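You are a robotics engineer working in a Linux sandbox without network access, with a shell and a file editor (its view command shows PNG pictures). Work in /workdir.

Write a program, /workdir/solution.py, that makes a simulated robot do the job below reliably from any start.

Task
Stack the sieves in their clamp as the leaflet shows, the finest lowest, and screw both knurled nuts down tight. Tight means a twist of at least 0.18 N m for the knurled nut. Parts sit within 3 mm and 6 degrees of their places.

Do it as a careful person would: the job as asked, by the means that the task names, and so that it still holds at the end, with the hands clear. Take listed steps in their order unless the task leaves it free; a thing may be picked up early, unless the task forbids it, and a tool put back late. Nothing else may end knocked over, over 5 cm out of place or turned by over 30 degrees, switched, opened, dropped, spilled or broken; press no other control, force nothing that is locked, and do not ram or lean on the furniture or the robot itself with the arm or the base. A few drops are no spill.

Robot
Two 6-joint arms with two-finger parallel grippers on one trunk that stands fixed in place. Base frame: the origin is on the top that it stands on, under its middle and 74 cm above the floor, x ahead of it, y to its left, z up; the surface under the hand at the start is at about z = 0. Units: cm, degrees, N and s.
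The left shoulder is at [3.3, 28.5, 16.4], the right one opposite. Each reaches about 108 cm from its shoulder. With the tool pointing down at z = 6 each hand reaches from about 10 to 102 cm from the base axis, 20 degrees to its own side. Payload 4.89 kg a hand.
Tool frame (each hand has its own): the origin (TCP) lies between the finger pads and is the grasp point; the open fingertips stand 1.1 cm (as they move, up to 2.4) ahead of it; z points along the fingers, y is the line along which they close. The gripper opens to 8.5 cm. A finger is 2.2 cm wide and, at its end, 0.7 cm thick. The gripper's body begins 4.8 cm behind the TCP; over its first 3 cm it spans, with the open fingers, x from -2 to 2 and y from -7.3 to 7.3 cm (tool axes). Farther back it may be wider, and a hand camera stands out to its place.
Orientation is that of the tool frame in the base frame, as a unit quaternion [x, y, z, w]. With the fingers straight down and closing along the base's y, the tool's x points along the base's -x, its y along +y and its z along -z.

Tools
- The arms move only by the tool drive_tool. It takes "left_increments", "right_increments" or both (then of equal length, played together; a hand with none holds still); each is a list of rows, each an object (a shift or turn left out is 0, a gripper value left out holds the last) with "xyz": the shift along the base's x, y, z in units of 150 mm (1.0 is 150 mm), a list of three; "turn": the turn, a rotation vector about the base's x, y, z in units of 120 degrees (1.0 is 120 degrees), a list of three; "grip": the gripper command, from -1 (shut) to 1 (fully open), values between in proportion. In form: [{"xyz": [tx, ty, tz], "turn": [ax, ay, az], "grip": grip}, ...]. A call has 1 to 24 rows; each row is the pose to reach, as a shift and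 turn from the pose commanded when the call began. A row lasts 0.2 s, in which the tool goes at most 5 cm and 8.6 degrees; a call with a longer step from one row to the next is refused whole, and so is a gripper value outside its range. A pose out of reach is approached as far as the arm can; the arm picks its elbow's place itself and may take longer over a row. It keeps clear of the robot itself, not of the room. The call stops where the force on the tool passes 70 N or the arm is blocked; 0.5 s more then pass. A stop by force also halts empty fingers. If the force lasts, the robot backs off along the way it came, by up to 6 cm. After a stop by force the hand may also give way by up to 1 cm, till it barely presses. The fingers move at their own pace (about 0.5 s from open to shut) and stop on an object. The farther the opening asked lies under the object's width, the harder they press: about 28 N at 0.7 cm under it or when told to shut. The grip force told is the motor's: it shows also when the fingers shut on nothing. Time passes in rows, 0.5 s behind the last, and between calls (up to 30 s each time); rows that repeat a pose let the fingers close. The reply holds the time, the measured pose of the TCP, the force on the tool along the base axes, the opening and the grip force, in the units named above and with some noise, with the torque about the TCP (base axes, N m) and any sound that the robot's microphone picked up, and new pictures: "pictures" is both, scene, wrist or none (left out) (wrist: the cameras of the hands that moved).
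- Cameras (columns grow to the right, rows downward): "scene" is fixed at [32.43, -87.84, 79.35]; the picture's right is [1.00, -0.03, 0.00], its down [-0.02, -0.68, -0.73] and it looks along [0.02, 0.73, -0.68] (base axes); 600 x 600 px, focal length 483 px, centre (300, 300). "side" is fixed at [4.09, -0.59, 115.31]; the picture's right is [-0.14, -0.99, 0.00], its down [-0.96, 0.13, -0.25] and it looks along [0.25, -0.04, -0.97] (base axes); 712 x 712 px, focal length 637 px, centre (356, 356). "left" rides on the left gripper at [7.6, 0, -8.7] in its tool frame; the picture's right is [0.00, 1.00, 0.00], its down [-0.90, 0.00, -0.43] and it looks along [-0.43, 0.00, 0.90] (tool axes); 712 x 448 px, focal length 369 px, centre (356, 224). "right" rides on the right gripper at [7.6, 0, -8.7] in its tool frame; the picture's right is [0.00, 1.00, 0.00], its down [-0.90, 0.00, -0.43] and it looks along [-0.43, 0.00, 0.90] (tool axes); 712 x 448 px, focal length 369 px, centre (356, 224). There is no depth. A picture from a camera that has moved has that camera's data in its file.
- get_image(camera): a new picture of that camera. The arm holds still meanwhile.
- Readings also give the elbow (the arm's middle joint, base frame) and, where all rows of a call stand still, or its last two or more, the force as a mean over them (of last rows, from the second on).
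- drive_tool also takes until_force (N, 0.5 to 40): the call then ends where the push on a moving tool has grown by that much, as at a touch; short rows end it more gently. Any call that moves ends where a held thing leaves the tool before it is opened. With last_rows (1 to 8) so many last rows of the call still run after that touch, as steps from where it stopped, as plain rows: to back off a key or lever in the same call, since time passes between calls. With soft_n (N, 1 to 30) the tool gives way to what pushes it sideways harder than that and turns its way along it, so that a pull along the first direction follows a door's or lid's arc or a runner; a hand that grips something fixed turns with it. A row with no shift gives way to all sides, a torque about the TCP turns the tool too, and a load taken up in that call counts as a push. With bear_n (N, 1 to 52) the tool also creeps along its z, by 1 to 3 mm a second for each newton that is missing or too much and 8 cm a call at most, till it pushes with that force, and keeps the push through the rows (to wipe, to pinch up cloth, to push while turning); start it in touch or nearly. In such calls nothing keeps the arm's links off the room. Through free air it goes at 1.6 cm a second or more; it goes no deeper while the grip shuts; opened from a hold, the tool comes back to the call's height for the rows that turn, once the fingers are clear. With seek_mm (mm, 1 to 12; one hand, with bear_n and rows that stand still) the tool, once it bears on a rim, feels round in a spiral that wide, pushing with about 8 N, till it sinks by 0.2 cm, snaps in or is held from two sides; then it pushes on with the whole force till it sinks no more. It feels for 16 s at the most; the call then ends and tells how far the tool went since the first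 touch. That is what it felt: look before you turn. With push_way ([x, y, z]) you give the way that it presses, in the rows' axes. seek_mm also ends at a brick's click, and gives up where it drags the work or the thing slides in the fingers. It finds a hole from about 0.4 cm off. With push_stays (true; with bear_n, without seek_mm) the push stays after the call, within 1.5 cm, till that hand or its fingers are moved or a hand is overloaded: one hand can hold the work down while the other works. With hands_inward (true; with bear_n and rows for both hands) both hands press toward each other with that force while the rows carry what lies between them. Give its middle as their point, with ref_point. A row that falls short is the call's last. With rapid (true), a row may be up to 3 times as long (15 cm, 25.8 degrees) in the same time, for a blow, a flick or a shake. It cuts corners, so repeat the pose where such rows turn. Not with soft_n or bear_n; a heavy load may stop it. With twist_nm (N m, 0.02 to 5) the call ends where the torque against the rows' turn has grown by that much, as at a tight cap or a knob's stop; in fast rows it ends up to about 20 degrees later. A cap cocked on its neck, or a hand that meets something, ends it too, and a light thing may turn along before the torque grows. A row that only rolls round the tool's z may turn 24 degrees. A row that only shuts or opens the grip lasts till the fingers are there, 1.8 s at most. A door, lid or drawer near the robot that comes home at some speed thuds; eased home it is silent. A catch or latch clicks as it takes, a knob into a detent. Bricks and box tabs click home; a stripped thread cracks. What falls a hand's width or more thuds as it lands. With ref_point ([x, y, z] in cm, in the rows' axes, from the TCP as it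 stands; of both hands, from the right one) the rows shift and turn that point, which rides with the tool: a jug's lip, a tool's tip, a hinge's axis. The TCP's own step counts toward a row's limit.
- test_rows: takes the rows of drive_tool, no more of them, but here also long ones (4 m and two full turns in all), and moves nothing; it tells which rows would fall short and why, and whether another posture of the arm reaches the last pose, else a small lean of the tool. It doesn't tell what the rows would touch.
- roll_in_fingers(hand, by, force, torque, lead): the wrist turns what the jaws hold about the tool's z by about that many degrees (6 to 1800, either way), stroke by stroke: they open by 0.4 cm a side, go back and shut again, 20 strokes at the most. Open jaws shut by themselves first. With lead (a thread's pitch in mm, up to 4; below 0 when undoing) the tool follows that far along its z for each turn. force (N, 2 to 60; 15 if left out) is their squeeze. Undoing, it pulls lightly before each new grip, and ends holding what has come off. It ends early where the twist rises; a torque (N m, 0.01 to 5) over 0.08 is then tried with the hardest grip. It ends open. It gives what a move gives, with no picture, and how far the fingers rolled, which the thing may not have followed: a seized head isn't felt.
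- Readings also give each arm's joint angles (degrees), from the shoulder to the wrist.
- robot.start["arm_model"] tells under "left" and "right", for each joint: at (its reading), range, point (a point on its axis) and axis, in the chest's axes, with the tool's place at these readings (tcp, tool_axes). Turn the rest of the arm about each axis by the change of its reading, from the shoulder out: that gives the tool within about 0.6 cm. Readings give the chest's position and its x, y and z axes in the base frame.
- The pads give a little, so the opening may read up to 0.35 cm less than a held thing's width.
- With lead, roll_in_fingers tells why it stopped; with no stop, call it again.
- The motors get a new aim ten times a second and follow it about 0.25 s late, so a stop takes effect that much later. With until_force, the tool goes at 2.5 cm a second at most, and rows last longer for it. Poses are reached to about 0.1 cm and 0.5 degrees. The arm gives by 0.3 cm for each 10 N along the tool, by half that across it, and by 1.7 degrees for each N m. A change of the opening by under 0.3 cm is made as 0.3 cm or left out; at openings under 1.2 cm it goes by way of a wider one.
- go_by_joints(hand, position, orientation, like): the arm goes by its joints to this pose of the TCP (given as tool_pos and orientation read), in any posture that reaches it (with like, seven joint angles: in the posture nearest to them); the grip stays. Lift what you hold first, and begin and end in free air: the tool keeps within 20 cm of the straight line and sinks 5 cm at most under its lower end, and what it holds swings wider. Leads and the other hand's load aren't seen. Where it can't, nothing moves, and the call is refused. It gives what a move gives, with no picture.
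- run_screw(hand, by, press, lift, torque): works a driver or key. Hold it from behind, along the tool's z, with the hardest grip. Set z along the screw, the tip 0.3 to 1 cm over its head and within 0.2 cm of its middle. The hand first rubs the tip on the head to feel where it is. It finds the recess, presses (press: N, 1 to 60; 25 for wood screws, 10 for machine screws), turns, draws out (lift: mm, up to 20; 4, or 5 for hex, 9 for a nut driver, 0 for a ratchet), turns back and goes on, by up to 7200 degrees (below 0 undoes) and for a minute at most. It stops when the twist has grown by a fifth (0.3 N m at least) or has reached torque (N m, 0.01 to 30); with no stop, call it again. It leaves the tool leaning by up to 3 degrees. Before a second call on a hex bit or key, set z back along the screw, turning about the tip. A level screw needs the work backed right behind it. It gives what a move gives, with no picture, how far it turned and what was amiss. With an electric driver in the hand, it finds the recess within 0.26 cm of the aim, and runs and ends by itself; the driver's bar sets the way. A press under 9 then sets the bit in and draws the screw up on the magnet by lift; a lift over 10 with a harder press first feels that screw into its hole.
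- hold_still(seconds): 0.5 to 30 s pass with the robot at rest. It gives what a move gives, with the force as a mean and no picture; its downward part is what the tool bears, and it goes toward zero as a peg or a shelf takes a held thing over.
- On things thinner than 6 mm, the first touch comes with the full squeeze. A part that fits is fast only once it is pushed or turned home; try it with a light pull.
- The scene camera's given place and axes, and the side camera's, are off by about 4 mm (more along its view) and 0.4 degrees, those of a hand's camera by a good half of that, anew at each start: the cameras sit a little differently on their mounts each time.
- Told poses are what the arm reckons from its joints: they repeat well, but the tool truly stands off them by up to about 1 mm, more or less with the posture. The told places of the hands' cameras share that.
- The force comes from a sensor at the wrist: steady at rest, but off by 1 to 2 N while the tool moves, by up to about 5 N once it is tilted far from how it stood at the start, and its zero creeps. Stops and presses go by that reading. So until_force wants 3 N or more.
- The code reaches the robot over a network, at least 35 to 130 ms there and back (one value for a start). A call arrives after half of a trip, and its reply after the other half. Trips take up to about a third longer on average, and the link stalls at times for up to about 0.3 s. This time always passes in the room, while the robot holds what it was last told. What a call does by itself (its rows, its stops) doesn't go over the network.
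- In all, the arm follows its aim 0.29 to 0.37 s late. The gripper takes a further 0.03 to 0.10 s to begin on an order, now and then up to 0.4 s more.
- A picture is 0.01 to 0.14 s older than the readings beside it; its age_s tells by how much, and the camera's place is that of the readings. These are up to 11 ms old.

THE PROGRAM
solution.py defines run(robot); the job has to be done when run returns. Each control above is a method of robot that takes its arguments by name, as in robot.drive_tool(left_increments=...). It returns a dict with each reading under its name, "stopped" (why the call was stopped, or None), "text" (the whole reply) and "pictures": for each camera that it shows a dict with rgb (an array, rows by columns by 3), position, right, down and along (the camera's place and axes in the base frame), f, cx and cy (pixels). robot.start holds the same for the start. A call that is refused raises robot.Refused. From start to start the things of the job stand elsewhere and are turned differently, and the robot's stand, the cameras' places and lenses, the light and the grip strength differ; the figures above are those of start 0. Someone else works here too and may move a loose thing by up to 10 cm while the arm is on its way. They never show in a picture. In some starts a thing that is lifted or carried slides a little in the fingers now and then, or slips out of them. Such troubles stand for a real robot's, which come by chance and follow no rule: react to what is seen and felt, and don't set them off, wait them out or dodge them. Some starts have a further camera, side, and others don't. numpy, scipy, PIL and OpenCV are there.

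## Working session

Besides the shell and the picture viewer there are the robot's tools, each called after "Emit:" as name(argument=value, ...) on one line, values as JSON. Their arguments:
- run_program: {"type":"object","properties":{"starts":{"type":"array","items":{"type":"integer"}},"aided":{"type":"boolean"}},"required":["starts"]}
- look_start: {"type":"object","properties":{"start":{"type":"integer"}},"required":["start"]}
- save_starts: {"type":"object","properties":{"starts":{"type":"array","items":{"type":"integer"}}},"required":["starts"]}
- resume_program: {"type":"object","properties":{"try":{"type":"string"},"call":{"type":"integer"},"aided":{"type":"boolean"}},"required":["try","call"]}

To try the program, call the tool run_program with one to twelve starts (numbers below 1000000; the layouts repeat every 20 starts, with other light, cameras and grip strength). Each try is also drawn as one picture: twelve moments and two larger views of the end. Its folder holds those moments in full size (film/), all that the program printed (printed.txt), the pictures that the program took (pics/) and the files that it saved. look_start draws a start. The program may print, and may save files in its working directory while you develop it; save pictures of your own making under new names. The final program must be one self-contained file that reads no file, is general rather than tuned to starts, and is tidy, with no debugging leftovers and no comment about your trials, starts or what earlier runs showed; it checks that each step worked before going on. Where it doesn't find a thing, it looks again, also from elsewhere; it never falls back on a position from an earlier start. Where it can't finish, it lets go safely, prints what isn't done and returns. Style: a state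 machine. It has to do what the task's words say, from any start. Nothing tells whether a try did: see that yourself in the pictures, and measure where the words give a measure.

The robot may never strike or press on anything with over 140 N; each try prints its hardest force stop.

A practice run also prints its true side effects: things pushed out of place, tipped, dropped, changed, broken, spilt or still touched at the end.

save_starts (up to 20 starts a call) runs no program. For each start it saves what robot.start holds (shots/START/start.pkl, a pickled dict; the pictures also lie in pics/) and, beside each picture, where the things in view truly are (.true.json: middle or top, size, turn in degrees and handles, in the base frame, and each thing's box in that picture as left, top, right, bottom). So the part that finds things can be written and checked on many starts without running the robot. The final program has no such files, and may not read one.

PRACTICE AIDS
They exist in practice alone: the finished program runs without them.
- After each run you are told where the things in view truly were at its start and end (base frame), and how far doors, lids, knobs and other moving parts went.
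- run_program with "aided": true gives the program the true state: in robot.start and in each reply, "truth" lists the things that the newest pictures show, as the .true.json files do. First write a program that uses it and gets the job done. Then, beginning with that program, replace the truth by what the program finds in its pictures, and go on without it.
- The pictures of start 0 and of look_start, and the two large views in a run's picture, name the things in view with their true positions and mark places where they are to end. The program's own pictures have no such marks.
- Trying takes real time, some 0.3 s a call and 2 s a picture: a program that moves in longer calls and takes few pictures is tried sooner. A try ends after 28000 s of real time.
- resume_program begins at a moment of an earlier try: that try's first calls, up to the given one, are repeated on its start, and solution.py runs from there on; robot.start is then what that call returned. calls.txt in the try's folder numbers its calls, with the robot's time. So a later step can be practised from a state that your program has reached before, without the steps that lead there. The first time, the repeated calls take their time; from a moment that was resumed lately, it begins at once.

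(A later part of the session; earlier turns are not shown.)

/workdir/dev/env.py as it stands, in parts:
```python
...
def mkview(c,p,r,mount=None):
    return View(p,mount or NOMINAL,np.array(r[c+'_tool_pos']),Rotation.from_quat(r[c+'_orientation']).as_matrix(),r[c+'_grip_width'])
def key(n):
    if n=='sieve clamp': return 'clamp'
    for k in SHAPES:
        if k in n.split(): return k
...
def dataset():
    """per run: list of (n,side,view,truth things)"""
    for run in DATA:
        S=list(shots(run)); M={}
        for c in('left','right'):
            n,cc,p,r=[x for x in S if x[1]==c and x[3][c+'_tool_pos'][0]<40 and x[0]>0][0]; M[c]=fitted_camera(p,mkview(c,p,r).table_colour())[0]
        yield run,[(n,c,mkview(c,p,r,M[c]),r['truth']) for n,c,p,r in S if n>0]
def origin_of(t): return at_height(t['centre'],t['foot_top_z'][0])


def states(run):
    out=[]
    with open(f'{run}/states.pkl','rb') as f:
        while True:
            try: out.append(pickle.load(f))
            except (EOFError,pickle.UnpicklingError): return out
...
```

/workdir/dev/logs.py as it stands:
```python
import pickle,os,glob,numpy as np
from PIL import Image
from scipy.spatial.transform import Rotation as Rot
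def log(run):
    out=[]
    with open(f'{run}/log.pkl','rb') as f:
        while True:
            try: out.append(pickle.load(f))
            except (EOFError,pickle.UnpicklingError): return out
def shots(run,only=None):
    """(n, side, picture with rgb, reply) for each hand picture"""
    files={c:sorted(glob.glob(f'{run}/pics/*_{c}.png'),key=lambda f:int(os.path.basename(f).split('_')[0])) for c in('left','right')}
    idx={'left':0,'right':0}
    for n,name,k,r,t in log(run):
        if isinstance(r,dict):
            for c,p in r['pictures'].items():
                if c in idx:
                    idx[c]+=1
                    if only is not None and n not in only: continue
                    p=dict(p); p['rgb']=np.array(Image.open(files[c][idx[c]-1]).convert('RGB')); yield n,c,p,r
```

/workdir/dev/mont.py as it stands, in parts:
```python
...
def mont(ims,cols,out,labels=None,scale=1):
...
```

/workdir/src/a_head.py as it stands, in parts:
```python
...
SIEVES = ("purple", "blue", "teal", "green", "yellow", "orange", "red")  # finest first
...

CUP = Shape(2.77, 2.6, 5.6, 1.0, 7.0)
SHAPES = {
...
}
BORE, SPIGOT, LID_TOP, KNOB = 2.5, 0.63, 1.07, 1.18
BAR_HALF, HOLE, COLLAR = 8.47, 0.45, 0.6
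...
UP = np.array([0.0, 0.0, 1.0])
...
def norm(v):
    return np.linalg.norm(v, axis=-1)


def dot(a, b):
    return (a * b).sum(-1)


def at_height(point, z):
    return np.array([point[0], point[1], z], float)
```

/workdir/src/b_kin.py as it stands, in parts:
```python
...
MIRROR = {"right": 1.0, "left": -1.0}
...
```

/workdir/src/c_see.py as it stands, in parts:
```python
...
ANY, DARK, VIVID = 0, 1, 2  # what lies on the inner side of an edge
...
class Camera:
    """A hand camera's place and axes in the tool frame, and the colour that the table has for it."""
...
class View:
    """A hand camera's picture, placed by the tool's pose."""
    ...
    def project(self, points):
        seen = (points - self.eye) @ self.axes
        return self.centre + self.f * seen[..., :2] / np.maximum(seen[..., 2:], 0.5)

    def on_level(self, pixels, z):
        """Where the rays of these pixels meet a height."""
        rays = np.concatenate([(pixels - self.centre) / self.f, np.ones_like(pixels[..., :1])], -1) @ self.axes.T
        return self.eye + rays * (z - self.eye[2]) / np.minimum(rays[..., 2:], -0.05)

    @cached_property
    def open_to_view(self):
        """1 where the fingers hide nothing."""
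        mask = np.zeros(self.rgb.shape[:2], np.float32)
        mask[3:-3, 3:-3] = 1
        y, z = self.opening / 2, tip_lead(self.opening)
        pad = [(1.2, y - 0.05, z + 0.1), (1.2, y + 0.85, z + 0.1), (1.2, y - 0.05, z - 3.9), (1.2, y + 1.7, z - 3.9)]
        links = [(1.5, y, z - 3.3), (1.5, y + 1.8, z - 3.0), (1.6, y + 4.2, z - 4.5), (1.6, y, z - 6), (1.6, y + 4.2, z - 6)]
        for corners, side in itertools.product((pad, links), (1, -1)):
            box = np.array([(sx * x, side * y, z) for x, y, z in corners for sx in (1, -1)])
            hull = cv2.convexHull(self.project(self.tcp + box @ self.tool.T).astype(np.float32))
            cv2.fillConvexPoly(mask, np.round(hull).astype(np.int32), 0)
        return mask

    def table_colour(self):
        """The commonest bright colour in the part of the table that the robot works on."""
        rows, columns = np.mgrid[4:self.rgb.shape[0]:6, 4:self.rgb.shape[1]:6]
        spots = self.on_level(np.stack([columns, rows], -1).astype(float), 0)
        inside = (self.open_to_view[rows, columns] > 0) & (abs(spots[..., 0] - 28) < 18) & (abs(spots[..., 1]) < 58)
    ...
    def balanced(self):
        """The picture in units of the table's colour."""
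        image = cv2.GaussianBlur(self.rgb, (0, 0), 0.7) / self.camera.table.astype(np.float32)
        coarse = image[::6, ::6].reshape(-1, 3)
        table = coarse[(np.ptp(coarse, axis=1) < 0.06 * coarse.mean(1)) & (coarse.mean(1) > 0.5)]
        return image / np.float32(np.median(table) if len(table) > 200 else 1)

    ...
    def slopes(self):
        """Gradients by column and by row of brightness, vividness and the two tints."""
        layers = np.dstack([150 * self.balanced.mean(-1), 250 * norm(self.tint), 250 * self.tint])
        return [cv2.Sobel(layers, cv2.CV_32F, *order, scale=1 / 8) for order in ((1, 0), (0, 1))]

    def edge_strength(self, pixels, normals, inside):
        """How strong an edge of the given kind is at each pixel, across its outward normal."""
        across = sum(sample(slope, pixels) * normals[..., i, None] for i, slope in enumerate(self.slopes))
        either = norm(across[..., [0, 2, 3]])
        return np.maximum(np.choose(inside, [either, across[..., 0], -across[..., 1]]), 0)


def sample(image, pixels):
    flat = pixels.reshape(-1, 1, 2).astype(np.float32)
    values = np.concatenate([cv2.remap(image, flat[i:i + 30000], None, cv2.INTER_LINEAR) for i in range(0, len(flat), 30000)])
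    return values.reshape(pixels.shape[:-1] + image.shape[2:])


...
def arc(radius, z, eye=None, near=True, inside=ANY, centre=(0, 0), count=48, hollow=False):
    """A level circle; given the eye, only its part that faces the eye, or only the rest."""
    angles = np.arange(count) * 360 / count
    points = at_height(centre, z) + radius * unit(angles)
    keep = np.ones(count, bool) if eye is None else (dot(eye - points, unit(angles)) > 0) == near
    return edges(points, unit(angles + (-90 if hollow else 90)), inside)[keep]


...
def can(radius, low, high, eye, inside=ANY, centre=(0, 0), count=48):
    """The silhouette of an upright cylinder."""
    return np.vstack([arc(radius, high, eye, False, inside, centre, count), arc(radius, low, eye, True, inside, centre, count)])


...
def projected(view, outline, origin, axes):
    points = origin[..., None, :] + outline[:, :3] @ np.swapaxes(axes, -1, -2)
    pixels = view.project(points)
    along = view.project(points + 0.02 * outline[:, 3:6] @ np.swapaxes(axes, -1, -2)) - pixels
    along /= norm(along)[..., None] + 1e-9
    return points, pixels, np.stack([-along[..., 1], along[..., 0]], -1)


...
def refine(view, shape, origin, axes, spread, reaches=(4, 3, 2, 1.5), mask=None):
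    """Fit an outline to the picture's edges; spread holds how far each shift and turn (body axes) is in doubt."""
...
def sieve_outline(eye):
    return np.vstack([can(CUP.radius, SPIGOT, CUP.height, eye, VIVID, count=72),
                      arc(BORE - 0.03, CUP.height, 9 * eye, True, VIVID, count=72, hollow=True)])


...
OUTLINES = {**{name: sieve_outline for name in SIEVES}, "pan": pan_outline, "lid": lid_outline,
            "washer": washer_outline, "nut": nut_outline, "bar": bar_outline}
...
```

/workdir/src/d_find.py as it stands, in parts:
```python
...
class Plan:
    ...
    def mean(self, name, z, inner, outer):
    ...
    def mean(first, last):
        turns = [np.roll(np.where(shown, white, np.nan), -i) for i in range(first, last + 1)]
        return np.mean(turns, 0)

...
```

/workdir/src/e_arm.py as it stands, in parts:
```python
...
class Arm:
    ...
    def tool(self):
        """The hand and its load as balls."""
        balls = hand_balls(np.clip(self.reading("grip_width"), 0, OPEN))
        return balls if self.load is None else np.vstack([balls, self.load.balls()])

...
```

```bash
cd /workdir; grep -v -E "stop: stopped|^left|^right" runs/009_start0/trace.txt | sed -n 1,70p | cut -c1-170; grep -A22 "APPROACH bar" runs/009_start2/trace.txt | grep -v -E "stop: stopped|^left|^right" | cut -c1-170
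```

```text
[0 0s] RISE pan 
[2 2s] SURVEY pan 
[7 18s]    take_stock missing [] nut:1.78 nut:1.73 orange:1.56 washer:1.46 lid:1.38 washer:1.36 pan:1.34 red:1.30 yellow:1.19 green:1.13 blue:0.96 teal:0.96 bar:0.90 purp
[7 18s] APPROACH pan 
[9 26s] GRASP pan left pick [ 17.13   1.99   2.99 320.     0.  ] place 0.0 -48.252351668215226 part [17.13  1.99  0.  ] None
[10 30s]    feel False dz 0.04 F [0.4, 0.1, 0.3]
[13 34s] CARRY pan 
[14 37s]    check_hold False [-0.02 -0.    3.04] tilt 0.2 f0.63 a None w 5.52
[14 37s]    refit_clamp 0.05 [27.64 -8.99 -0.  ] a-93.0 tilt0.1 v0.83 f0.90
[14 37s] LOWER pan 
[15 40s]    check_hold False [-0.02 -0.01  3.04] tilt 0.2 f0.63 a None w 5.52
[15 40s]    refit_clamp 0.11 [27.54 -8.93 -0.  ] a-93.1 tilt0.1 v0.35 f0.67
[16 43s]    feel True dz 0.51 F [0.7, -0.2, 1.0]
[16 43s] RELEASE pan 
[19 48s]    release (array([-0.  ,  0.03, -0.12]), np.float64(0.6508620005725054), np.float64(0.6625766871165644))
[19 48s] APPROACH purple 
[21 54s] APPROACH purple 
[22 57s] GRASP purple right pick [ 33.68 -36.48   2.99   3.     0.  ] place 0.0 31.888235125749517 part [ 33.68 -36.48   0.  ] 148.0
[23 61s]    feel False dz -0.04 F [0.4, 0.2, 0.2]
[26 65s] CARRY purple 
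[27 68s]    check_hold False [0.02 0.01 3.07] tilt 0.5 f0.94 a 146.0 w 5.48
[27 68s]    refit_clamp 0.09 [27.49 -8.98 -0.  ] a-93.2 tilt0.1 v0.82 f0.85
[27 68s] LOWER purple 
[28 71s]    check_hold False [0.06 0.01 3.07] tilt 0.5 f0.94 a 146.0 w 5.48
[28 71s]    refit_clamp 0.05 [27.49 -8.97 -0.  ] a-92.6 tilt0.0 v0.44 f0.57
[29 74s]    feel True dz 0.50 F [-0.1, -0.1, 1.6]
[29 74s] RELEASE purple 
[32 79s]    release (array([-0.03,  0.07,  0.08]), np.float64(0.7932852449790584), np.float64(0.9532710280373832))
[32 79s] APPROACH blue 
[34 86s] GRASP blue left pick [ 24.27  28.65   3.14   5.   -15.  ] place None None part [23.99 28.63  0.  ] None
[35 90s]    feel False dz -0.02 F [0.1, 0.0, 0.6]
[38 94s] SET_ASIDE blue 
[39 96s]    check_hold False [-0.5  0.   3.1] tilt -14.7 f0.93 a None w 5.6
[41 101s]    feel True dz 0.41 F [0.6, -0.1, 1.0]
[43 104s] APPROACH blue 
[44 106s] GRASP blue left pick [ 38.03  26.02   2.99 -34.     0.  ] place 0.0 -42.57380726266619 part [38.03 26.02  0.  ] 186.0
[45 110s]    feel False dz 0.02 F [0.2, -0.3, -0.1]
[48 114s] CARRY blue 
[49 118s]    check_hold False [-0.04 -0.    3.05] tilt 0.4 f0.92 a 219.0 w 5.56
[49 118s]    refit_clamp 0.10 [27.59 -9.    0.  ] a-93.0 tilt0.1 v0.80 f0.82
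[49 118s] LOWER blue 
[50 120s]    check_hold True [ 0.13 -0.    2.91] tilt 1.6 f0.84 a 219.0 w 5.56
[50 120s]    refit_clamp 0.11 [27.5  -8.93 -0.  ] a-93.2 tilt0.1 v0.47 f0.72
[51 123s]    feel True dz 1.12 F [0.3, -0.2, -0.4]
[52 141s]    seek time_s: 140.6

[53 142s]    feel True dz 0.56 F [1.5, -0.7, 0.9]
[53 142s] RELEASE blue 
[56 146s]    release (array([ 0.06,  0.04, -0.05]), np.float64(0.3464754387591909), np.float64(0.8504672897196262))
[56 146s] APPROACH teal 
[58 154s] GRASP teal right pick [ 18.88 -45.83   3.11  15.   -35.  ] place None None part [ 18.27 -45.99   0.  ] None
[59 156s]    feel False dz 4.87 F [-0.6, -2.0, 0.2]
[60 157s] SETBACK the right hand fell short of its pose
[60 157s] RECOVER teal 
[62 160s] APPROACH teal 
[63 163s] GRASP teal right pick [ 18.86 -45.84   3.11  15.   -35.  ] place None None part [ 18.26 -46.     0.  ] None
[64 165s]    feel False dz 5.10 F [-1.1, -2.0, 0.0]
[65 166s] SETBACK the right hand fell short of its pose
[65 166s] RECOVER teal 
[67 169s] APPROACH teal 
[68 171s] GRASP teal right pick [ 18.85 -45.85   3.11  15.   -35.  ] place None None part [ 18.25 -46.01   0.  ] None
[69 173s]    feel False dz 5.11 F [-1.2, -1.9, 0.5]
[70 174s] SETBACK the right hand fell short of its pose
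[70 174s] RECOVER teal 
[72 177s] APPROACH teal 
[73 180s] GRASP teal right pick [ 18.86 -45.85   3.11  15.   -35.  ] place None None part [ 18.26 -46.01   0.  ] None
[74 182s]    feel False dz 5.16 F [-1.3, -1.4, -0.1]
[75 183s] SETBACK the right hand fell short of its pose
[75 183s] RECOVER teal 
[77 186s] APPROACH teal 
[160 371s] APPROACH bar 
[162 379s] GRASP bar right pick [43.37 -3.38  2.69 55.64  0.  ] place 0.0 65.21955132871976 part [43.37 -3.38  0.  ] 55.637965534634475
[163 382s]    feel False dz 0.00 F [0.6, -0.2, 0.3]
[166 386s] CARRY bar 
[167 390s]    check_hold False [ 0.01 -0.01  2.7 ] tilt 0.2 f0.49 a 0.0 w 2.59
[167 390s]    refit_clamp 0.15 [24.82 -9.73 -0.  ] a-114.7 tilt0.2 v0.40 f0.71
[167 390s] THREAD bar 
[169 394s]    feel True dz 3.87 F [0.8, -0.5, -1.3]
[170 402s]    seek time_s: 401.5
[171 403s]    feel True dz 0.46 F [0.0, 1.1, -1.5]
[171 403s] RELEASE bar 
[174 407s]    release (array([-0.06, -0.07,  0.25]), np.float64(1.650051401835405), np.float64(0.828125))
[174 407s] APPROACH washer 
[175 410s] SETBACK the left arm has no free way
[175 410s] RECOVER washer 
```

```bash
cd /workdir; cat > dev/t_slide.py <<'E'
exec(open('/workdir/dev/env.py').read())
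import sys
def held(run):
    """(n, side, kind, true offset in tool frame, truth, state) for each picture taken with a load"""
    S=states(run); 
    for n,name,k,r,t in log(run):
        if not isinstance(r,dict) or not r.get('pictures') or 'truth' not in r or n==0: continue
        s=[x for x in S if x[0]<n][-1]
        for side in r['pictures']:
            if side not in MIRROR: continue
            ld=s[4][side]['load']
            kind=ld['part']['kind'] if ld else s[3]['part']['kind'] if s[1]=='grasp' and r[side+'_grip_force']>5 else None
            if kind is None or r[side+'_grip_force']<5: continue
            tcp=np.array(r[side+'_tool_pos']); R=Rotation.from_quat(r[side+'_orientation']).as_matrix()
            T=[t for t in r['truth'] if key(t['name'])==kind]
            if not T: continue
            t=min(T,key=lambda t:norm(t['centre']-tcp)); 
            yield n,side,kind,(np.array(t['centre'])-tcp)@R,t,s[1],r
if __name__=='__main__':
  for run in sys.argv[1:]:
    last=None; print(run)
    for n,side,kind,off,t,st,r in held(run):
        if st=='grasp': last=off; ly=t['yaw']; continue
        if norm(off-last)>0.17: print('  ',n,kind,st,off-last,t.get('tilt'),t['size'],r[side+'_grip_force'])
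        last=off
E
python dev/t_slide.py runs/009_*; python - <<'E'
exec(open('/workdir/dev/env.py').read())
L=log('runs/009_start0'); print(L[28][3]['truth'][:3])
for n,name,k,r,t in L:
    for x in r.get('truth',[]):
        if 'purple' in x['name'] and n>25 and n<60: print(n,x['yaw'],end='; ')
E
```

```text
runs/009_start0
runs/009_start2
runs/009_start3
   52 teal carry [-0.11  0.04  0.22] 0 [5.6, 5.6, 2.6] 26.0
   85 yellow carry [-0.04  0.03  0.67] 0 [5.6, 5.6, 2.6] 21.3
runs/009_start4
   49 blue carry [0.08 0.03 0.4 ] 0 [5.6, 5.6, 2.6] 32.6
   50 blue lower [-0.04 -0.1   0.42] 0 [5.6, 5.6, 2.6] 32.2
   62 teal carry [0.02 0.08 0.55] 0 [5.6, 5.6, 2.6] 27.1
   63 teal lower [-0.01 -0.07  0.29] 1 [5.6, 5.6, 2.6] 27.3
   186 washer carry [ 0.05  0.03 -0.6 ] 0 [2.2, 2.1, 1.0] 31.9
[{'name': 'sieve clamp', 'centre': [27.6, -8.9, 11.9], 'size': [19.0, 10.0, 23.8], 'yaw': -93.0, 'tilt': 0, 'foot_top_z': [0.0, 23.8]}, {'name': 'collecting pan', 'centre': [27.5, -8.9, 3.2], 'size': [5.6, 5.6, 2.6], 'yaw': -103.0, 'tilt': 0, 'foot_top_z': [1.9, 4.5]}, {'name': 'purple sieve', 'centre': [27.6, -9.0, 7.3], 'size': [5.6, 5.6, 2.6], 'yaw': -93.0, 'tilt': 0, 'foot_top_z': [6.0, 8.6]}]
26 -121.0; 27 -92.0; 28 -93.0; 29 -92.0; 30 -92.0; 31 -92.0; 32 -92.0; 33 -92.0; 34 -92.0; 35 -92.0; 36 -92.0; 37 -92.0; 38 -92.0; 39 -92.0; 40 -92.0; 41 -92.0; 42 -92.0; 43 -92.0; 44 -92.0; 45 -92.0; 46 -92.0; 47 -92.0; 48 -92.0; 49 -92.0; 50 -92.0; 51 -93.0; 52 -88.0; 53 -88.0; 54 -85.0; 55 -85.0; 56 -85.0; 57 -85.0; 58 -85.0; 59 -85.0; 
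```

```bash
cd /workdir; python - <<'E'
exec(open('/workdir/dev/env.py').read())
ims=[];lb=[]
for run,ns in (('runs/009_start0',(47,49,50)),('runs/009_start4',(47,49,50)),('runs/009_start3',(120,123,124))):
    for n,c,p,r in shots(run,ns):
        ims.append(cv2.resize(p['rgb'][130:400,220:490],None,fx=1.6,fy=1.6,interpolation=cv2.INTER_CUBIC)); lb.append(f'{run[-1]}:{n}')
mont(ims,3,'pics/m.png',lb)
E
```

```text
(no output)
```

View /workdir/pics/m.png

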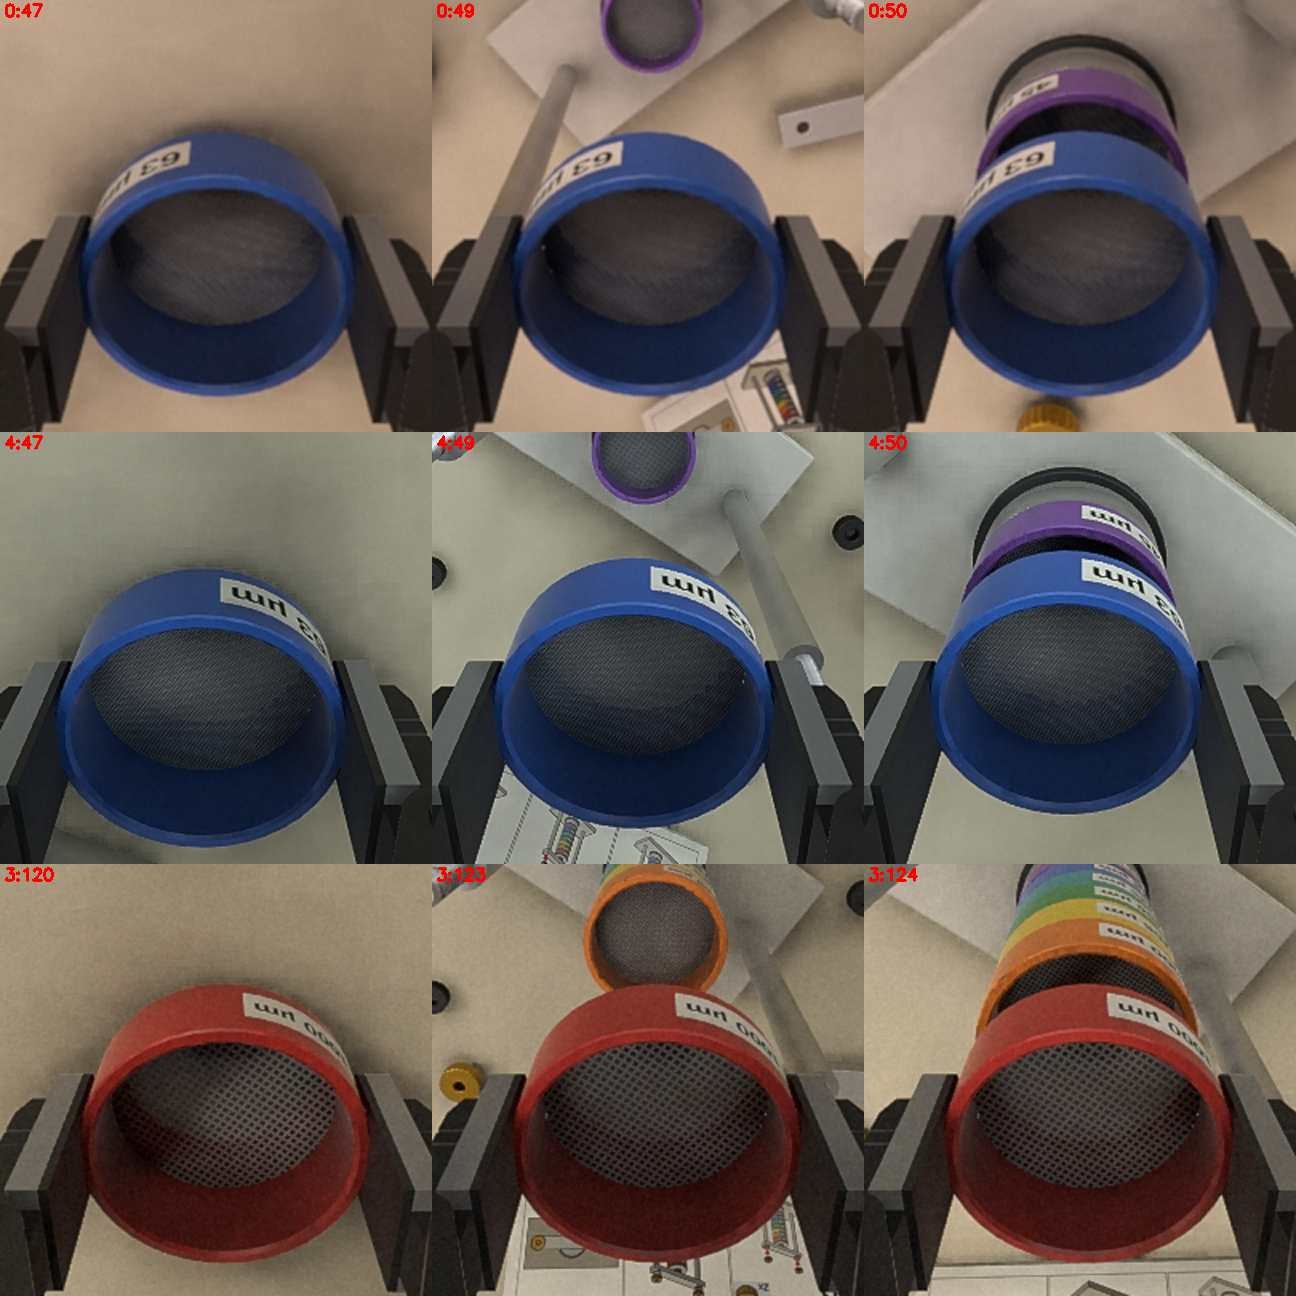

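```bash
cd /workdir; cat > dev/t_hold.py <<'E'
__name__='x'; exec(open('/workdir/dev/t_slide.py').read())
def cases(runs):
    out=[]
    for run in runs:
        H=list(held(run)); pics={n:(c,p,r) for n,c,p,r in shots(run,[h[0] for h in H])}; S=states(run)
        for n,side,kind,off,t,st,r in H:
            cam=Camera(**[x for x in S if x[0]<n][-1][4][side]['camera']); c,p,r=pics[n]
            if st=='grasp':
                ld=[x for x in S if x[0]>n][0][4][side]['load']; off0=off
                if ld: out.append((run,kind,ld,[]))
            if ld: out[-1][3].append((n,st,(p,cam,r,c),off-off0,t['tilt']))
    return out
def mk(a): p,cam,r,c=a; return mkview(c,p,r,cam)
C=cases(sys.argv[1:])
def trial(label,outl=None,kinds=SIEVES,spread=(0.4,0.05,0.4,0,3,0)):
    E={}
    for run,kind,ld,V in C:
        if kind not in kinds: continue
        for n,st,a,d,tl in V:
            if norm(d)>0.17: continue
            v=mk(a); f=refine(v,outl or OUTLINES[kind],v.tcp+v.tool@ld['offset'],v.tool@ld['axes'],spread,(3,2,1.5))
            ax=ld['axes'].T@v.tool.T@f.axes
            e=[*((f.origin-v.tcp)@v.tool-ld['offset']),np.degrees(np.arcsin(ax[2,0])),f.found]
            if st=='grasp': e0=np.array(e)*[1,1,1,1,0]; E.setdefault(st,[]).append(e)
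            else: E.setdefault(st,[]).append(e-e0)
    print(label)
    for st,e in E.items(): e=np.array(e); print('  ',st,len(e),'mean',e.mean(0),'sd',e.std(0),'max',abs(e).max(0))
E
cat > /tmp/a.py <<'E'
exec(open('/workdir/dev/t_hold.py').read())
trial('as is')
def slopes(self):
    r,g,b=cv2.split(self.balanced); chroma=np.dstack([r-g,(r+g-2*b)/3**0.5])/1.6
    layers=np.dstack([150*self.balanced.mean(-1),250*norm(chroma),250*self.tint]).astype(np.float32)
    return [cv2.Sobel(layers,cv2.CV_32F,*o,scale=1/8) for o in((1,0),(0,1))]
old=View.slopes
View.slopes=cached_property(slopes); View.slopes.__set_name__(View,'slopes')
trial('linear chroma')
for zm in (0.6,0.7,0.8):
  def o2(eye): return np.vstack([sieve_outline(eye),arc(BORE-0.03,zm,9*eye,False,VIVID,count=72,hollow=True)[12:-12] if 0 else arc(BORE-0.03,zm,eye*[0.3,0.3,1],False,VIVID,count=48,hollow=True)])
  trial(f'linear + mesh {zm}',o2)
E
python /tmp/a.py runs/009_*
```

```text
as is
   grasp 33 mean [ 0.03 -0.   -0.05  0.24  0.89] sd [0.05 0.01 0.04 0.75 0.06] max [0.18 0.04 0.13 2.4  0.96]
   carry 19 mean [-0.04 -0.    0.05  0.07  0.89] sd [0.03 0.01 0.02 0.25 0.04] max [0.11 0.02 0.11 0.74 0.96]
   lower 18 mean [ 0.07 -0.   -0.05 -0.63  0.81] sd [0.07 0.01 0.06 0.57 0.08] max [0.15 0.02 0.13 1.36 0.97]
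   set_aside 9 mean [-0.05 -0.    0.04  0.5   0.86] sd [0.03 0.01 0.02 0.48 0.07] max [0.12 0.01 0.1  1.38 0.94]
linear chroma
   grasp 33 mean [ 0.03 -0.   -0.07  0.87  0.95] sd [0.03 0.01 0.03 0.36 0.05] max [0.1  0.05 0.15 1.4  1.  ]
   carry 19 mean [-0.03 -0.    0.05  0.07  0.93] sd [0.02 0.01 0.02 0.21 0.03] max [0.08 0.02 0.09 0.47 0.98]
   lower 18 mean [ 0.01 -0.    0.   -0.17  0.94] sd [0.01 0.   0.01 0.13 0.03] max [0.03 0.01 0.03 0.47 0.98]
   set_aside 9 mean [-0.02  0.    0.02  0.19  0.92] sd [0.01 0.   0.01 0.16 0.06] max [0.04 0.01 0.04 0.47 1.  ]
linear + mesh 0.6
   grasp 33 mean [ 0.01 -0.   -0.06  1.09  0.73] sd [0.03 0.01 0.03 0.31 0.06] max [0.09 0.04 0.15 1.55 0.88]
   carry 19 mean [-0.03 -0.    0.04  0.09  0.69] sd [0.02 0.01 0.02 0.23 0.06] max [0.08 0.02 0.08 0.52 0.8 ]
   lower 18 mean [ 0.02 -0.   -0.01 -0.23  0.68] sd [0.02 0.   0.01 0.18 0.06] max [0.05 0.01 0.03 0.56 0.8 ]
   set_aside 9 mean [-0.02  0.    0.02  0.14  0.76] sd [0.01 0.   0.01 0.26 0.05] max [0.04 0.01 0.04 0.43 0.86]
linear + mesh 0.7
   grasp 33 mean [ 0.04 -0.   -0.08  0.68  0.78] sd [0.03 0.01 0.03 0.35 0.05] max [0.12 0.05 0.16 1.21 0.88]
   carry 19 mean [-0.04 -0.    0.05  0.11  0.77] sd [0.02 0.01 0.02 0.18 0.04] max [0.08 0.02 0.1  0.63 0.83]
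   lower 18 mean [-0.   -0.    0.01 -0.1   0.77] sd [0.01 0.   0.01 0.1  0.04] max [0.02 0.01 0.03 0.22 0.82]
   set_aside 9 mean [-0.02  0.    0.02  0.19  0.79] sd [0.01 0.   0.01 0.2  0.05] max [0.04 0.01 0.04 0.45 0.9 ]
linear + mesh 0.8
   grasp 33 mean [ 0.03 -0.01 -0.06  0.79  0.64] sd [0.04 0.01 0.04 0.41 0.05] max [0.1  0.05 0.13 1.35 0.84]
   carry 19 mean [-0.03 -0.    0.03  0.14  0.65] sd [0.03 0.01 0.05 0.33 0.03] max [0.08 0.02 0.15 0.96 0.72]
   lower 18 mean [ 0.01 -0.   -0.02 -0.08  0.64] sd [0.01 0.   0.04 0.31 0.03] max [0.05 0.01 0.17 0.81 0.71]
   set_aside 9 mean [-0.01  0.    0.02  0.09  0.69] sd [0.02 0.   0.01 0.25 0.09] max [0.04 0.01 0.04 0.46 0.9 ]
```

```bash
cd /workdir; cat dev/t_fit.py; time python dev/t_fit.py 2>&1 | tail -22; python - <<'E'
p='/workdir/src/c_see.py'; s=open(p).read()
s=s.replace('''    @cached_property
    def tint(self):
        """Two colour coordinates that shade does not change; the table's are zero."""
        r, g, b = cv2.split(self.balanced)
        return np.dstack([r - g, (r + g - 2 * b) / 3**0.5]) / (r + g + b + 0.15)[..., None]
''','''    @cached_property
    def chroma(self):
        """Two colour coordinates; the table's are zero."""
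        r, g, b = cv2.split(self.balanced)
        return np.dstack([r - g, (r + g - 2 * b) / 3**0.5])

    @cached_property
    def tint(self):
        """The chroma in a form that shade does not change."""
        return self.chroma / (self.balanced.sum(-1, keepdims=True) + 0.15)
''')
s=s.replace("250 * norm(self.tint), 250 * self.tint","160 * norm(self.chroma), 250 * self.tint")
open(p,'w').write(s)
E
python dev/t_fit.py 2>&1 | tail -22
```

```text
exec(open('/workdir/dev/env.py').read())
from collections import defaultdict
R=defaultdict(list); ims=defaultdict(list)
for run,V in dataset():
    for n,c,v,T in V:
        for t in T:
            k=key(t['name'])
            if k is None: continue
            o=origin_of(t); d=norm(v.eye-o)
            if k!='clamp' and d>22 or k=='clamp' and v.tcp[2]>30 or k=='clamp' and norm((v.tcp-o)[:2])>1: continue
            sh=clamp_outline if k=='clamp' else OUTLINES[k]; ax=level_axes(t['yaw'])
            o2,ax=best_shift(v,sh,o,ax,grid(0.6,0.1))
            f=refine(v,sh,o2,ax,(.5,.5,0,0,0,3 if k in('bar','clamp') else 0))
            if f.in_view<0.7: continue
            kk='sieve' if k in SIEVES else k
            R[kk].append([*((f.origin-o)@v.tool)[:2],wrap(f.angle-t['yaw']),f.found])
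            if len(ims[kk])<3 and int(run.split('start')[1]) in(8,25,35,1,2):
                px=v.project(f.origin+[0,0,1.5 if k!='clamp' else 18]); w=100 if k!='clamp' else 150
                if k=='clamp': px=v.project(f.origin+[0,0,23]+7*f.axes[:,0]); w=100
                if k in('nut','washer'): w=50
                ims[kk].append(draw(v,[(sh,f)],(px[0]-w,px[1]-w,px[0]+w,px[1]+w),200/w))
for k,r in R.items():
    r=np.array(r); print(k,len(r),'median',np.median(r,0),'sd',r.std(0),'max',abs(r[:,:2]).max(0),'minfound',np.sort(r[:,3])[:3])
mont([i for k in ims for i in ims[k][:2]],4,'pics/m.png')
clamp 48 median [0.01 0.   0.04 0.86] sd [0.08 0.06 0.37 0.04] max [0.22 0.23] minfound [0.71 0.74 0.78]
sieve 54 median [0.02 0.01 0.   0.85] sd [0.05 0.04 0.   0.1 ] max [0.14 0.09] minfound [0.62 0.65 0.69]
washer 32 median [0.01 0.   0.   0.98] sd [0.05 0.04 0.   0.04] max [0.12 0.09] minfound [0.82 0.88 0.89]
nut 20 median [ 0.02 -0.    0.    0.96] sd [0.05 0.03 0.   0.13] max [0.13 0.08] minfound [0.53 0.58 0.77]
pan 15 median [ 0.03 -0.02  0.    0.71] sd [0.03 0.04 0.   0.07] max [0.07 0.1 ] minfound [0.57 0.66 0.67]
lid 8 median [0.03 0.03 0.   0.82] sd [0.05 0.04 0.   0.05] max [0.12 0.09] minfound [0.74 0.81 0.81]
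bar 4 median [-0.02 -0.01  0.38  0.91] sd [0.02 0.04 0.22 0.02] max [0.06 0.05] minfound [0.91 0.91 0.91]
clamp 48 median [0.01 0.   0.04 0.86] sd [0.08 0.06 0.37 0.04] max [0.22 0.23] minfound [0.71 0.74 0.78]
sieve 54 median [0.05 0.   0.   0.77] sd [0.05 0.04 0.   0.1 ] max [0.14 0.11] minfound [0.58 0.6  0.63]
washer 32 median [0.01 0.   0.   0.98] sd [0.05 0.04 0.   0.04] max [0.12 0.09] minfound [0.82 0.88 0.89]
nut 20 median [ 0.01 -0.01  0.    0.94] sd [0.05 0.04 0.   0.1 ] max [0.13 0.09] minfound [0.65 0.66 0.75]
pan 15 median [ 0.03 -0.02  0.    0.71] sd [0.03 0.04 0.   0.07] max [0.07 0.1 ] minfound [0.57 0.66 0.67]
lid 8 median [0.03 0.03 0.   0.82] sd [0.05 0.04 0.   0.05] max [0.12 0.09] minfound [0.74 0.81 0.81]
bar 4 median [-0.02 -0.01  0.38  0.91] sd [0.02 0.04 0.22 0.02] max [0.06 0.05] minfound [0.91 0.91 0.91]
real	0m11.785s
user	0m11.411s
sys	0m0.416s
```

```bash
cd /workdir; cat > dev/t_dim2.py <<'E'
exec(open('/workdir/dev/t_hold.py').read())
items=[]
for run,V in dataset():
    for n,c,v,T in V:
        for t in T:
            k=key(t['name'])
            if k in SIEVES and norm(v.eye-origin_of(t))<22: items.append((v,origin_of(t),'hover'))
for run,kind,ld,V in C:
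    if kind in SIEVES and V: v=mk(V[0][2]); items.append((v,at_height(v.tcp+v.tool@ld['offset'],0),'grasp'))
def make(p):
    def o(eye): return np.vstack([arc(p[0],p[1],eye,False,VIVID,count=72),arc(p[2],p[3],eye,True,VIVID,count=72),arc(p[4],p[5],9*eye,True,VIVID,count=72,hollow=True)])
    return o
def resid(v,o,f):
    ol=o((v.eye-f.origin)@f.axes); pts,px,nm=projected(v,ol,f.origin,f.axes); st=np.arange(-4,4.01,0.25)
    pr=v.edge_strength(px[:,None]+st[:,None]*nm[:,None],nm[:,None],ol[:,6:].astype(int)); pr=cv2.GaussianBlur(pr.astype(np.float32),(9,1),1.8)
    off=st[pr.argmax(1)]; ok=(sample(v.open_to_view,px)>0.99)&(pr.max(1)>3)&(abs(off)<3.5)
    return ol,pts,px,nm,off,ok
p=np.array([2.77,2.6,2.77,.63,2.47,2.6])
for it in range(3):
    A=[];b=[];F=[];D=[]
    for v,o0,st in items:
        o=make(p); f=refine(v,o,o0,np.eye(3),(.5,.5,0,0,0,0)); F.append(f.found)
        if f.in_view<0.6: continue
        if st=='hover': D.append(((f.origin-o0)@v.tool)[:2])
        ol,pts,px,nm,off,ok=resid(v,o,f); rad=np.hypot(ol[:,0],ol[:,1]); cls=np.where(abs(rad-p[4])<1e-6,2,np.where(ol[:,2]<1.5,1,0))
        rdir=ol[:,:3]*[1,1,0]/rad[:,None]; d=lambda m: dot(v.project(pts+1e-3*m)-px,nm)*1e3
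        J=np.stack([d(rdir if i%2==0 else UP+0*rdir)*(cls==i//2) for i in range(6)],1)[ok]; K=np.stack([d(e+0*rdir) for e in np.eye(3)[:2]],1)[ok]
        Pj=np.eye(ok.sum())-K@np.linalg.pinv(K); A.append(Pj@J); b.append(Pj@off[ok])
    A=np.vstack(A); b=np.concatenate(b); print(p,'found %.2f'%np.mean(F),'bias',np.median(D,0),np.std(D,0),'rms %.2f'%b.std())
    lam=np.diag([1,1,1,1,1,1])*2e4
    p=p+np.linalg.solve(A.T@A+lam,A.T@b)
print(p); trial('fit',make(p))
E
python dev/t_dim2.py runs/009_*
```

```text
[2.77 2.6  2.77 0.63 2.47 2.6 ] found 0.62 bias [0.05 0.  ] [0.05 0.04] rms 0.80
[2.79 2.62 2.79 0.65 2.5  2.58] found 0.78 bias [ 0.02 -0.  ] [0.05 0.04] rms 0.41
[2.79 2.63 2.79 0.66 2.5  2.58] found 0.78 bias [ 0.02 -0.  ] [0.05 0.04] rms 0.40
[2.79 2.63 2.79 0.67 2.5  2.58]
fit
   grasp 33 mean [-0.   -0.01  0.01  0.16  0.95] sd [0.03 0.01 0.03 0.28 0.05] max [0.08 0.05 0.09 0.67 1.  ]
   carry 19 mean [-0.03 -0.    0.04  0.08  0.96] sd [0.02 0.01 0.02 0.19 0.03] max [0.07 0.02 0.08 0.54 1.  ]
   lower 18 mean [ 0.02 -0.   -0.01 -0.28  0.94] sd [0.01 0.01 0.01 0.16 0.03] max [0.06 0.01 0.04 0.56 1.  ]
   set_aside 9 mean [-0.02  0.    0.02  0.18  0.93] sd [0.01 0.   0.01 0.2  0.05] max [0.05 0.01 0.05 0.59 1.  ]
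```

```bash
cd /workdir; sed -i 's/CUP = Shape(2.77, /CUP = Shape(2.79, /; s/BORE, SPIGOT, LID_TOP, KNOB = 2.5, 0.63,/BORE, SPIGOT, LID_TOP, KNOB = 2.5, 0.65,/' src/a_head.py; sed -i 's/arc(BORE - 0.03, CUP.height, 9 \* eye/arc(BORE, CUP.height, 9 * eye/' src/c_see.py; python dev/t_fit.py | tail -7; cat > /tmp/a.py <<'E'
exec(open('/workdir/dev/t_hold.py').read())
trial('sieves')
for k in ('pan','lid','bar','washer','nut'): trial(k,kinds=[k])
import dataclasses
for r in (1.43,1.46,1.49):
  for col in (0.55,0.6,0.65):
    def o(eye): return np.vstack([can(r,col,1.6,eye,VIVID),arc(HOLE-0.03,1.6,count=16)])
    print(r,col,end=' '); trial('',o,['nut'])
E
python /tmp/a.py runs/009_*
```

```text
clamp 48 median [0.01 0.   0.04 0.86] sd [0.08 0.06 0.37 0.04] max [0.22 0.23] minfound [0.71 0.74 0.78]
sieve 54 median [0.02 0.   0.   0.98] sd [0.05 0.04 0.   0.04] max [0.14 0.11] minfound [0.8  0.82 0.87]
washer 32 median [0.01 0.   0.   0.98] sd [0.05 0.04 0.   0.04] max [0.12 0.09] minfound [0.82 0.88 0.89]
nut 20 median [ 0.01 -0.01  0.    0.94] sd [0.05 0.04 0.   0.1 ] max [0.13 0.09] minfound [0.65 0.66 0.75]
pan 15 median [ 0.03 -0.02  0.    0.7 ] sd [0.03 0.04 0.   0.09] max [0.06 0.1 ] minfound [0.56 0.57 0.59]
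lid 8 median [0.03 0.03 0.   0.74] sd [0.05 0.04 0.   0.04] max [0.12 0.09] minfound [0.65 0.69 0.71]
bar 4 median [-0.02 -0.01  0.38  0.91] sd [0.02 0.04 0.22 0.02] max [0.06 0.05] minfound [0.91 0.91 0.91]
sieves
   grasp 33 mean [-0.01 -0.01 -0.02  0.48  0.95] sd [0.03 0.01 0.03 0.34 0.05] max [0.07 0.05 0.11 1.   1.  ]
   carry 19 mean [-0.03 -0.    0.04  0.07  0.96] sd [0.02 0.01 0.02 0.19 0.03] max [0.07 0.02 0.08 0.51 1.  ]
   lower 18 mean [ 0.02 -0.   -0.01 -0.26  0.94] sd [0.01 0.01 0.01 0.14 0.03] max [0.05 0.01 0.03 0.52 1.  ]
   set_aside 9 mean [-0.02  0.    0.02  0.16  0.93] sd [0.01 0.01 0.01 0.19 0.06] max [0.04 0.01 0.05 0.51 1.  ]
pan
   grasp 4 mean [ 0.06  0.   -0.05 -0.84  0.71] sd [0.08 0.02 0.07 0.83 0.05] max [0.14 0.03 0.13 1.55 0.79]
   carry 4 mean [ 0.01  0.02 -0.01  0.03  0.64] sd [0.06 0.02 0.09 0.28 0.03] max [0.08 0.05 0.12 0.39 0.68]
   lower 4 mean [-0.03 -0.01  0.03  0.62  0.69] sd [0.04 0.01 0.02 1.06 0.05] max [0.08 0.02 0.06 1.92 0.76]
lid
   grasp 6 mean [ 0.01 -0.    0.03 -1.11  0.83] sd [0.01 0.   0.03 0.34 0.08] max [0.03 0.01 0.08 1.53 0.92]
   set_aside 3 mean [ 0.01 -0.   -0.01  0.19  0.85] sd [0.02 0.   0.04 0.48 0.09] max [0.03 0.   0.06 0.6  0.95]
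   carry 3 mean [-0.   -0.    0.    0.    0.97] sd [0.01 0.   0.01 0.06 0.03] max [0.01 0.   0.01 0.08 1.  ]
   lower 3 mean [ 0.01  0.   -0.02 -0.01  0.97] sd [0.01 0.   0.01 0.2  0.01] max [0.02 0.   0.02 0.27 0.98]
bar
   grasp 3 mean [ 0.   -0.   -0.15 -0.52  0.96] sd [0.   0.02 0.08 0.04 0.01] max [0.01 0.02 0.26 0.57 0.98]
   carry 3 mean [-0.01 -0.    0.05  0.37  0.86] sd [0.02 0.01 0.07 0.56 0.02] max [0.03 0.02 0.15 1.16 0.89]
washer
   grasp 4 mean [ 0.04  0.   -0.05  0.06  0.97] sd [0.03 0.   0.03 0.27 0.03] max [0.08 0.   0.1  0.4  1.  ]
   carry 3 mean [-0.06  0.    0.08  1.4   0.97] sd [0.01 0.01 0.01 0.14 0.02] max [0.07 0.01 0.09 1.59 1.  ]
nut
   grasp 4 mean [ 0.09  0.   -0.13 -0.22  0.94] sd [0.02 0.01 0.03 0.39 0.03] max [0.12 0.01 0.16 0.75 0.98]
   carry 4 mean [-0.08  0.    0.1   0.22  0.89] sd [0.02 0.   0.02 0.45 0.04] max [0.09 0.01 0.11 0.76 0.92]
1.43 0.55 
   grasp 4 mean [ 0.02  0.01 -0.05  0.03  0.96] sd [0.02 0.01 0.03 0.23 0.02] max [0.05 0.02 0.09 0.35 1.  ]
   carry 4 mean [-0.08  0.    0.1   0.24  0.89] sd [0.01 0.   0.01 0.3  0.03] max [0.09 0.01 0.12 0.59 0.92]
1.43 0.6 
   grasp 4 mean [ 0.09  0.   -0.13 -0.22  0.94] sd [0.02 0.01 0.03 0.39 0.03] max [0.12 0.01 0.16 0.75 0.98]
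   carry 4 mean [-0.08  0.    0.1   0.22  0.89] sd [0.02 0.   0.02 0.45 0.04] max [0.09 0.01 0.11 0.76 0.92]
1.43 0.65 
   grasp 4 mean [ 0.15  0.01 -0.18  0.09  0.92] sd [0.02 0.01 0.03 0.29 0.03] max [0.18 0.02 0.23 0.44 0.96]
   carry 4 mean [-0.08  0.    0.1   0.09  0.9 ] sd [0.01 0.   0.01 0.42 0.05] max [0.09 0.01 0.11 0.66 0.94]
1.46 0.55 
   grasp 4 mean [-0.1   0.01  0.11 -0.12  0.94] sd [0.03 0.01 0.03 0.22 0.02] max [0.14 0.01 0.16 0.34 0.96]
   carry 4 mean [-0.07  0.    0.09 -0.04  0.88] sd [0.01 0.   0.01 0.43 0.01] max [0.09 0.01 0.1  0.68 0.9 ]
1.46 0.6 
   grasp 4 mean [-0.02  0.01  0.03 -0.45  0.94] sd [0.02 0.01 0.03 0.17 0.02] max [0.05 0.01 0.06 0.62 0.96]
   carry 4 mean [-0.09  0.    0.11  0.24  0.88] sd [0.02 0.   0.02 0.32 0.03] max [0.11 0.01 0.13 0.77 0.92]
1.46 0.65 
   grasp 4 mean [ 0.06  0.   -0.06 -0.75  0.92] sd [0.02 0.01 0.03 0.1  0.02] max [0.1  0.01 0.1  0.87 0.96]
   carry 4 mean [-0.11  0.    0.13  0.75  0.87] sd [0.01 0.   0.01 0.34 0.04] max [0.13 0.01 0.14 1.2  0.94]
1.49 0.55 
   grasp 4 mean [-0.21  0.01  0.26 -0.43  0.9 ] sd [0.02 0.01 0.03 0.12 0.02] max [0.24 0.02 0.3  0.63 0.92]
   carry 4 mean [-0.06 -0.    0.08 -0.35  0.85] sd [0.02 0.   0.02 0.48 0.02] max [0.09 0.01 0.1  0.9  0.88]
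1.49 0.6 
   grasp 4 mean [-0.13  0.01  0.18 -0.67  0.92] sd [0.03 0.01 0.03 0.09 0.02] max [0.16 0.01 0.21 0.75 0.96]
   carry 4 mean [-0.1   0.    0.12  0.35  0.84] sd [0.02 0.01 0.02 0.36 0.04] max [0.12 0.01 0.15 0.85 0.89]
1.49 0.65 
   grasp 4 mean [-0.04  0.    0.09 -1.06  0.91] sd [0.02 0.   0.03 0.15 0.02] max [0.08 0.01 0.13 1.22 0.94]
   carry 4 mean [-0.12  0.    0.15  0.89  0.83] sd [0.01 0.01 0.02 0.16 0.03] max [0.14 0.01 0.18 1.1  0.87]
```

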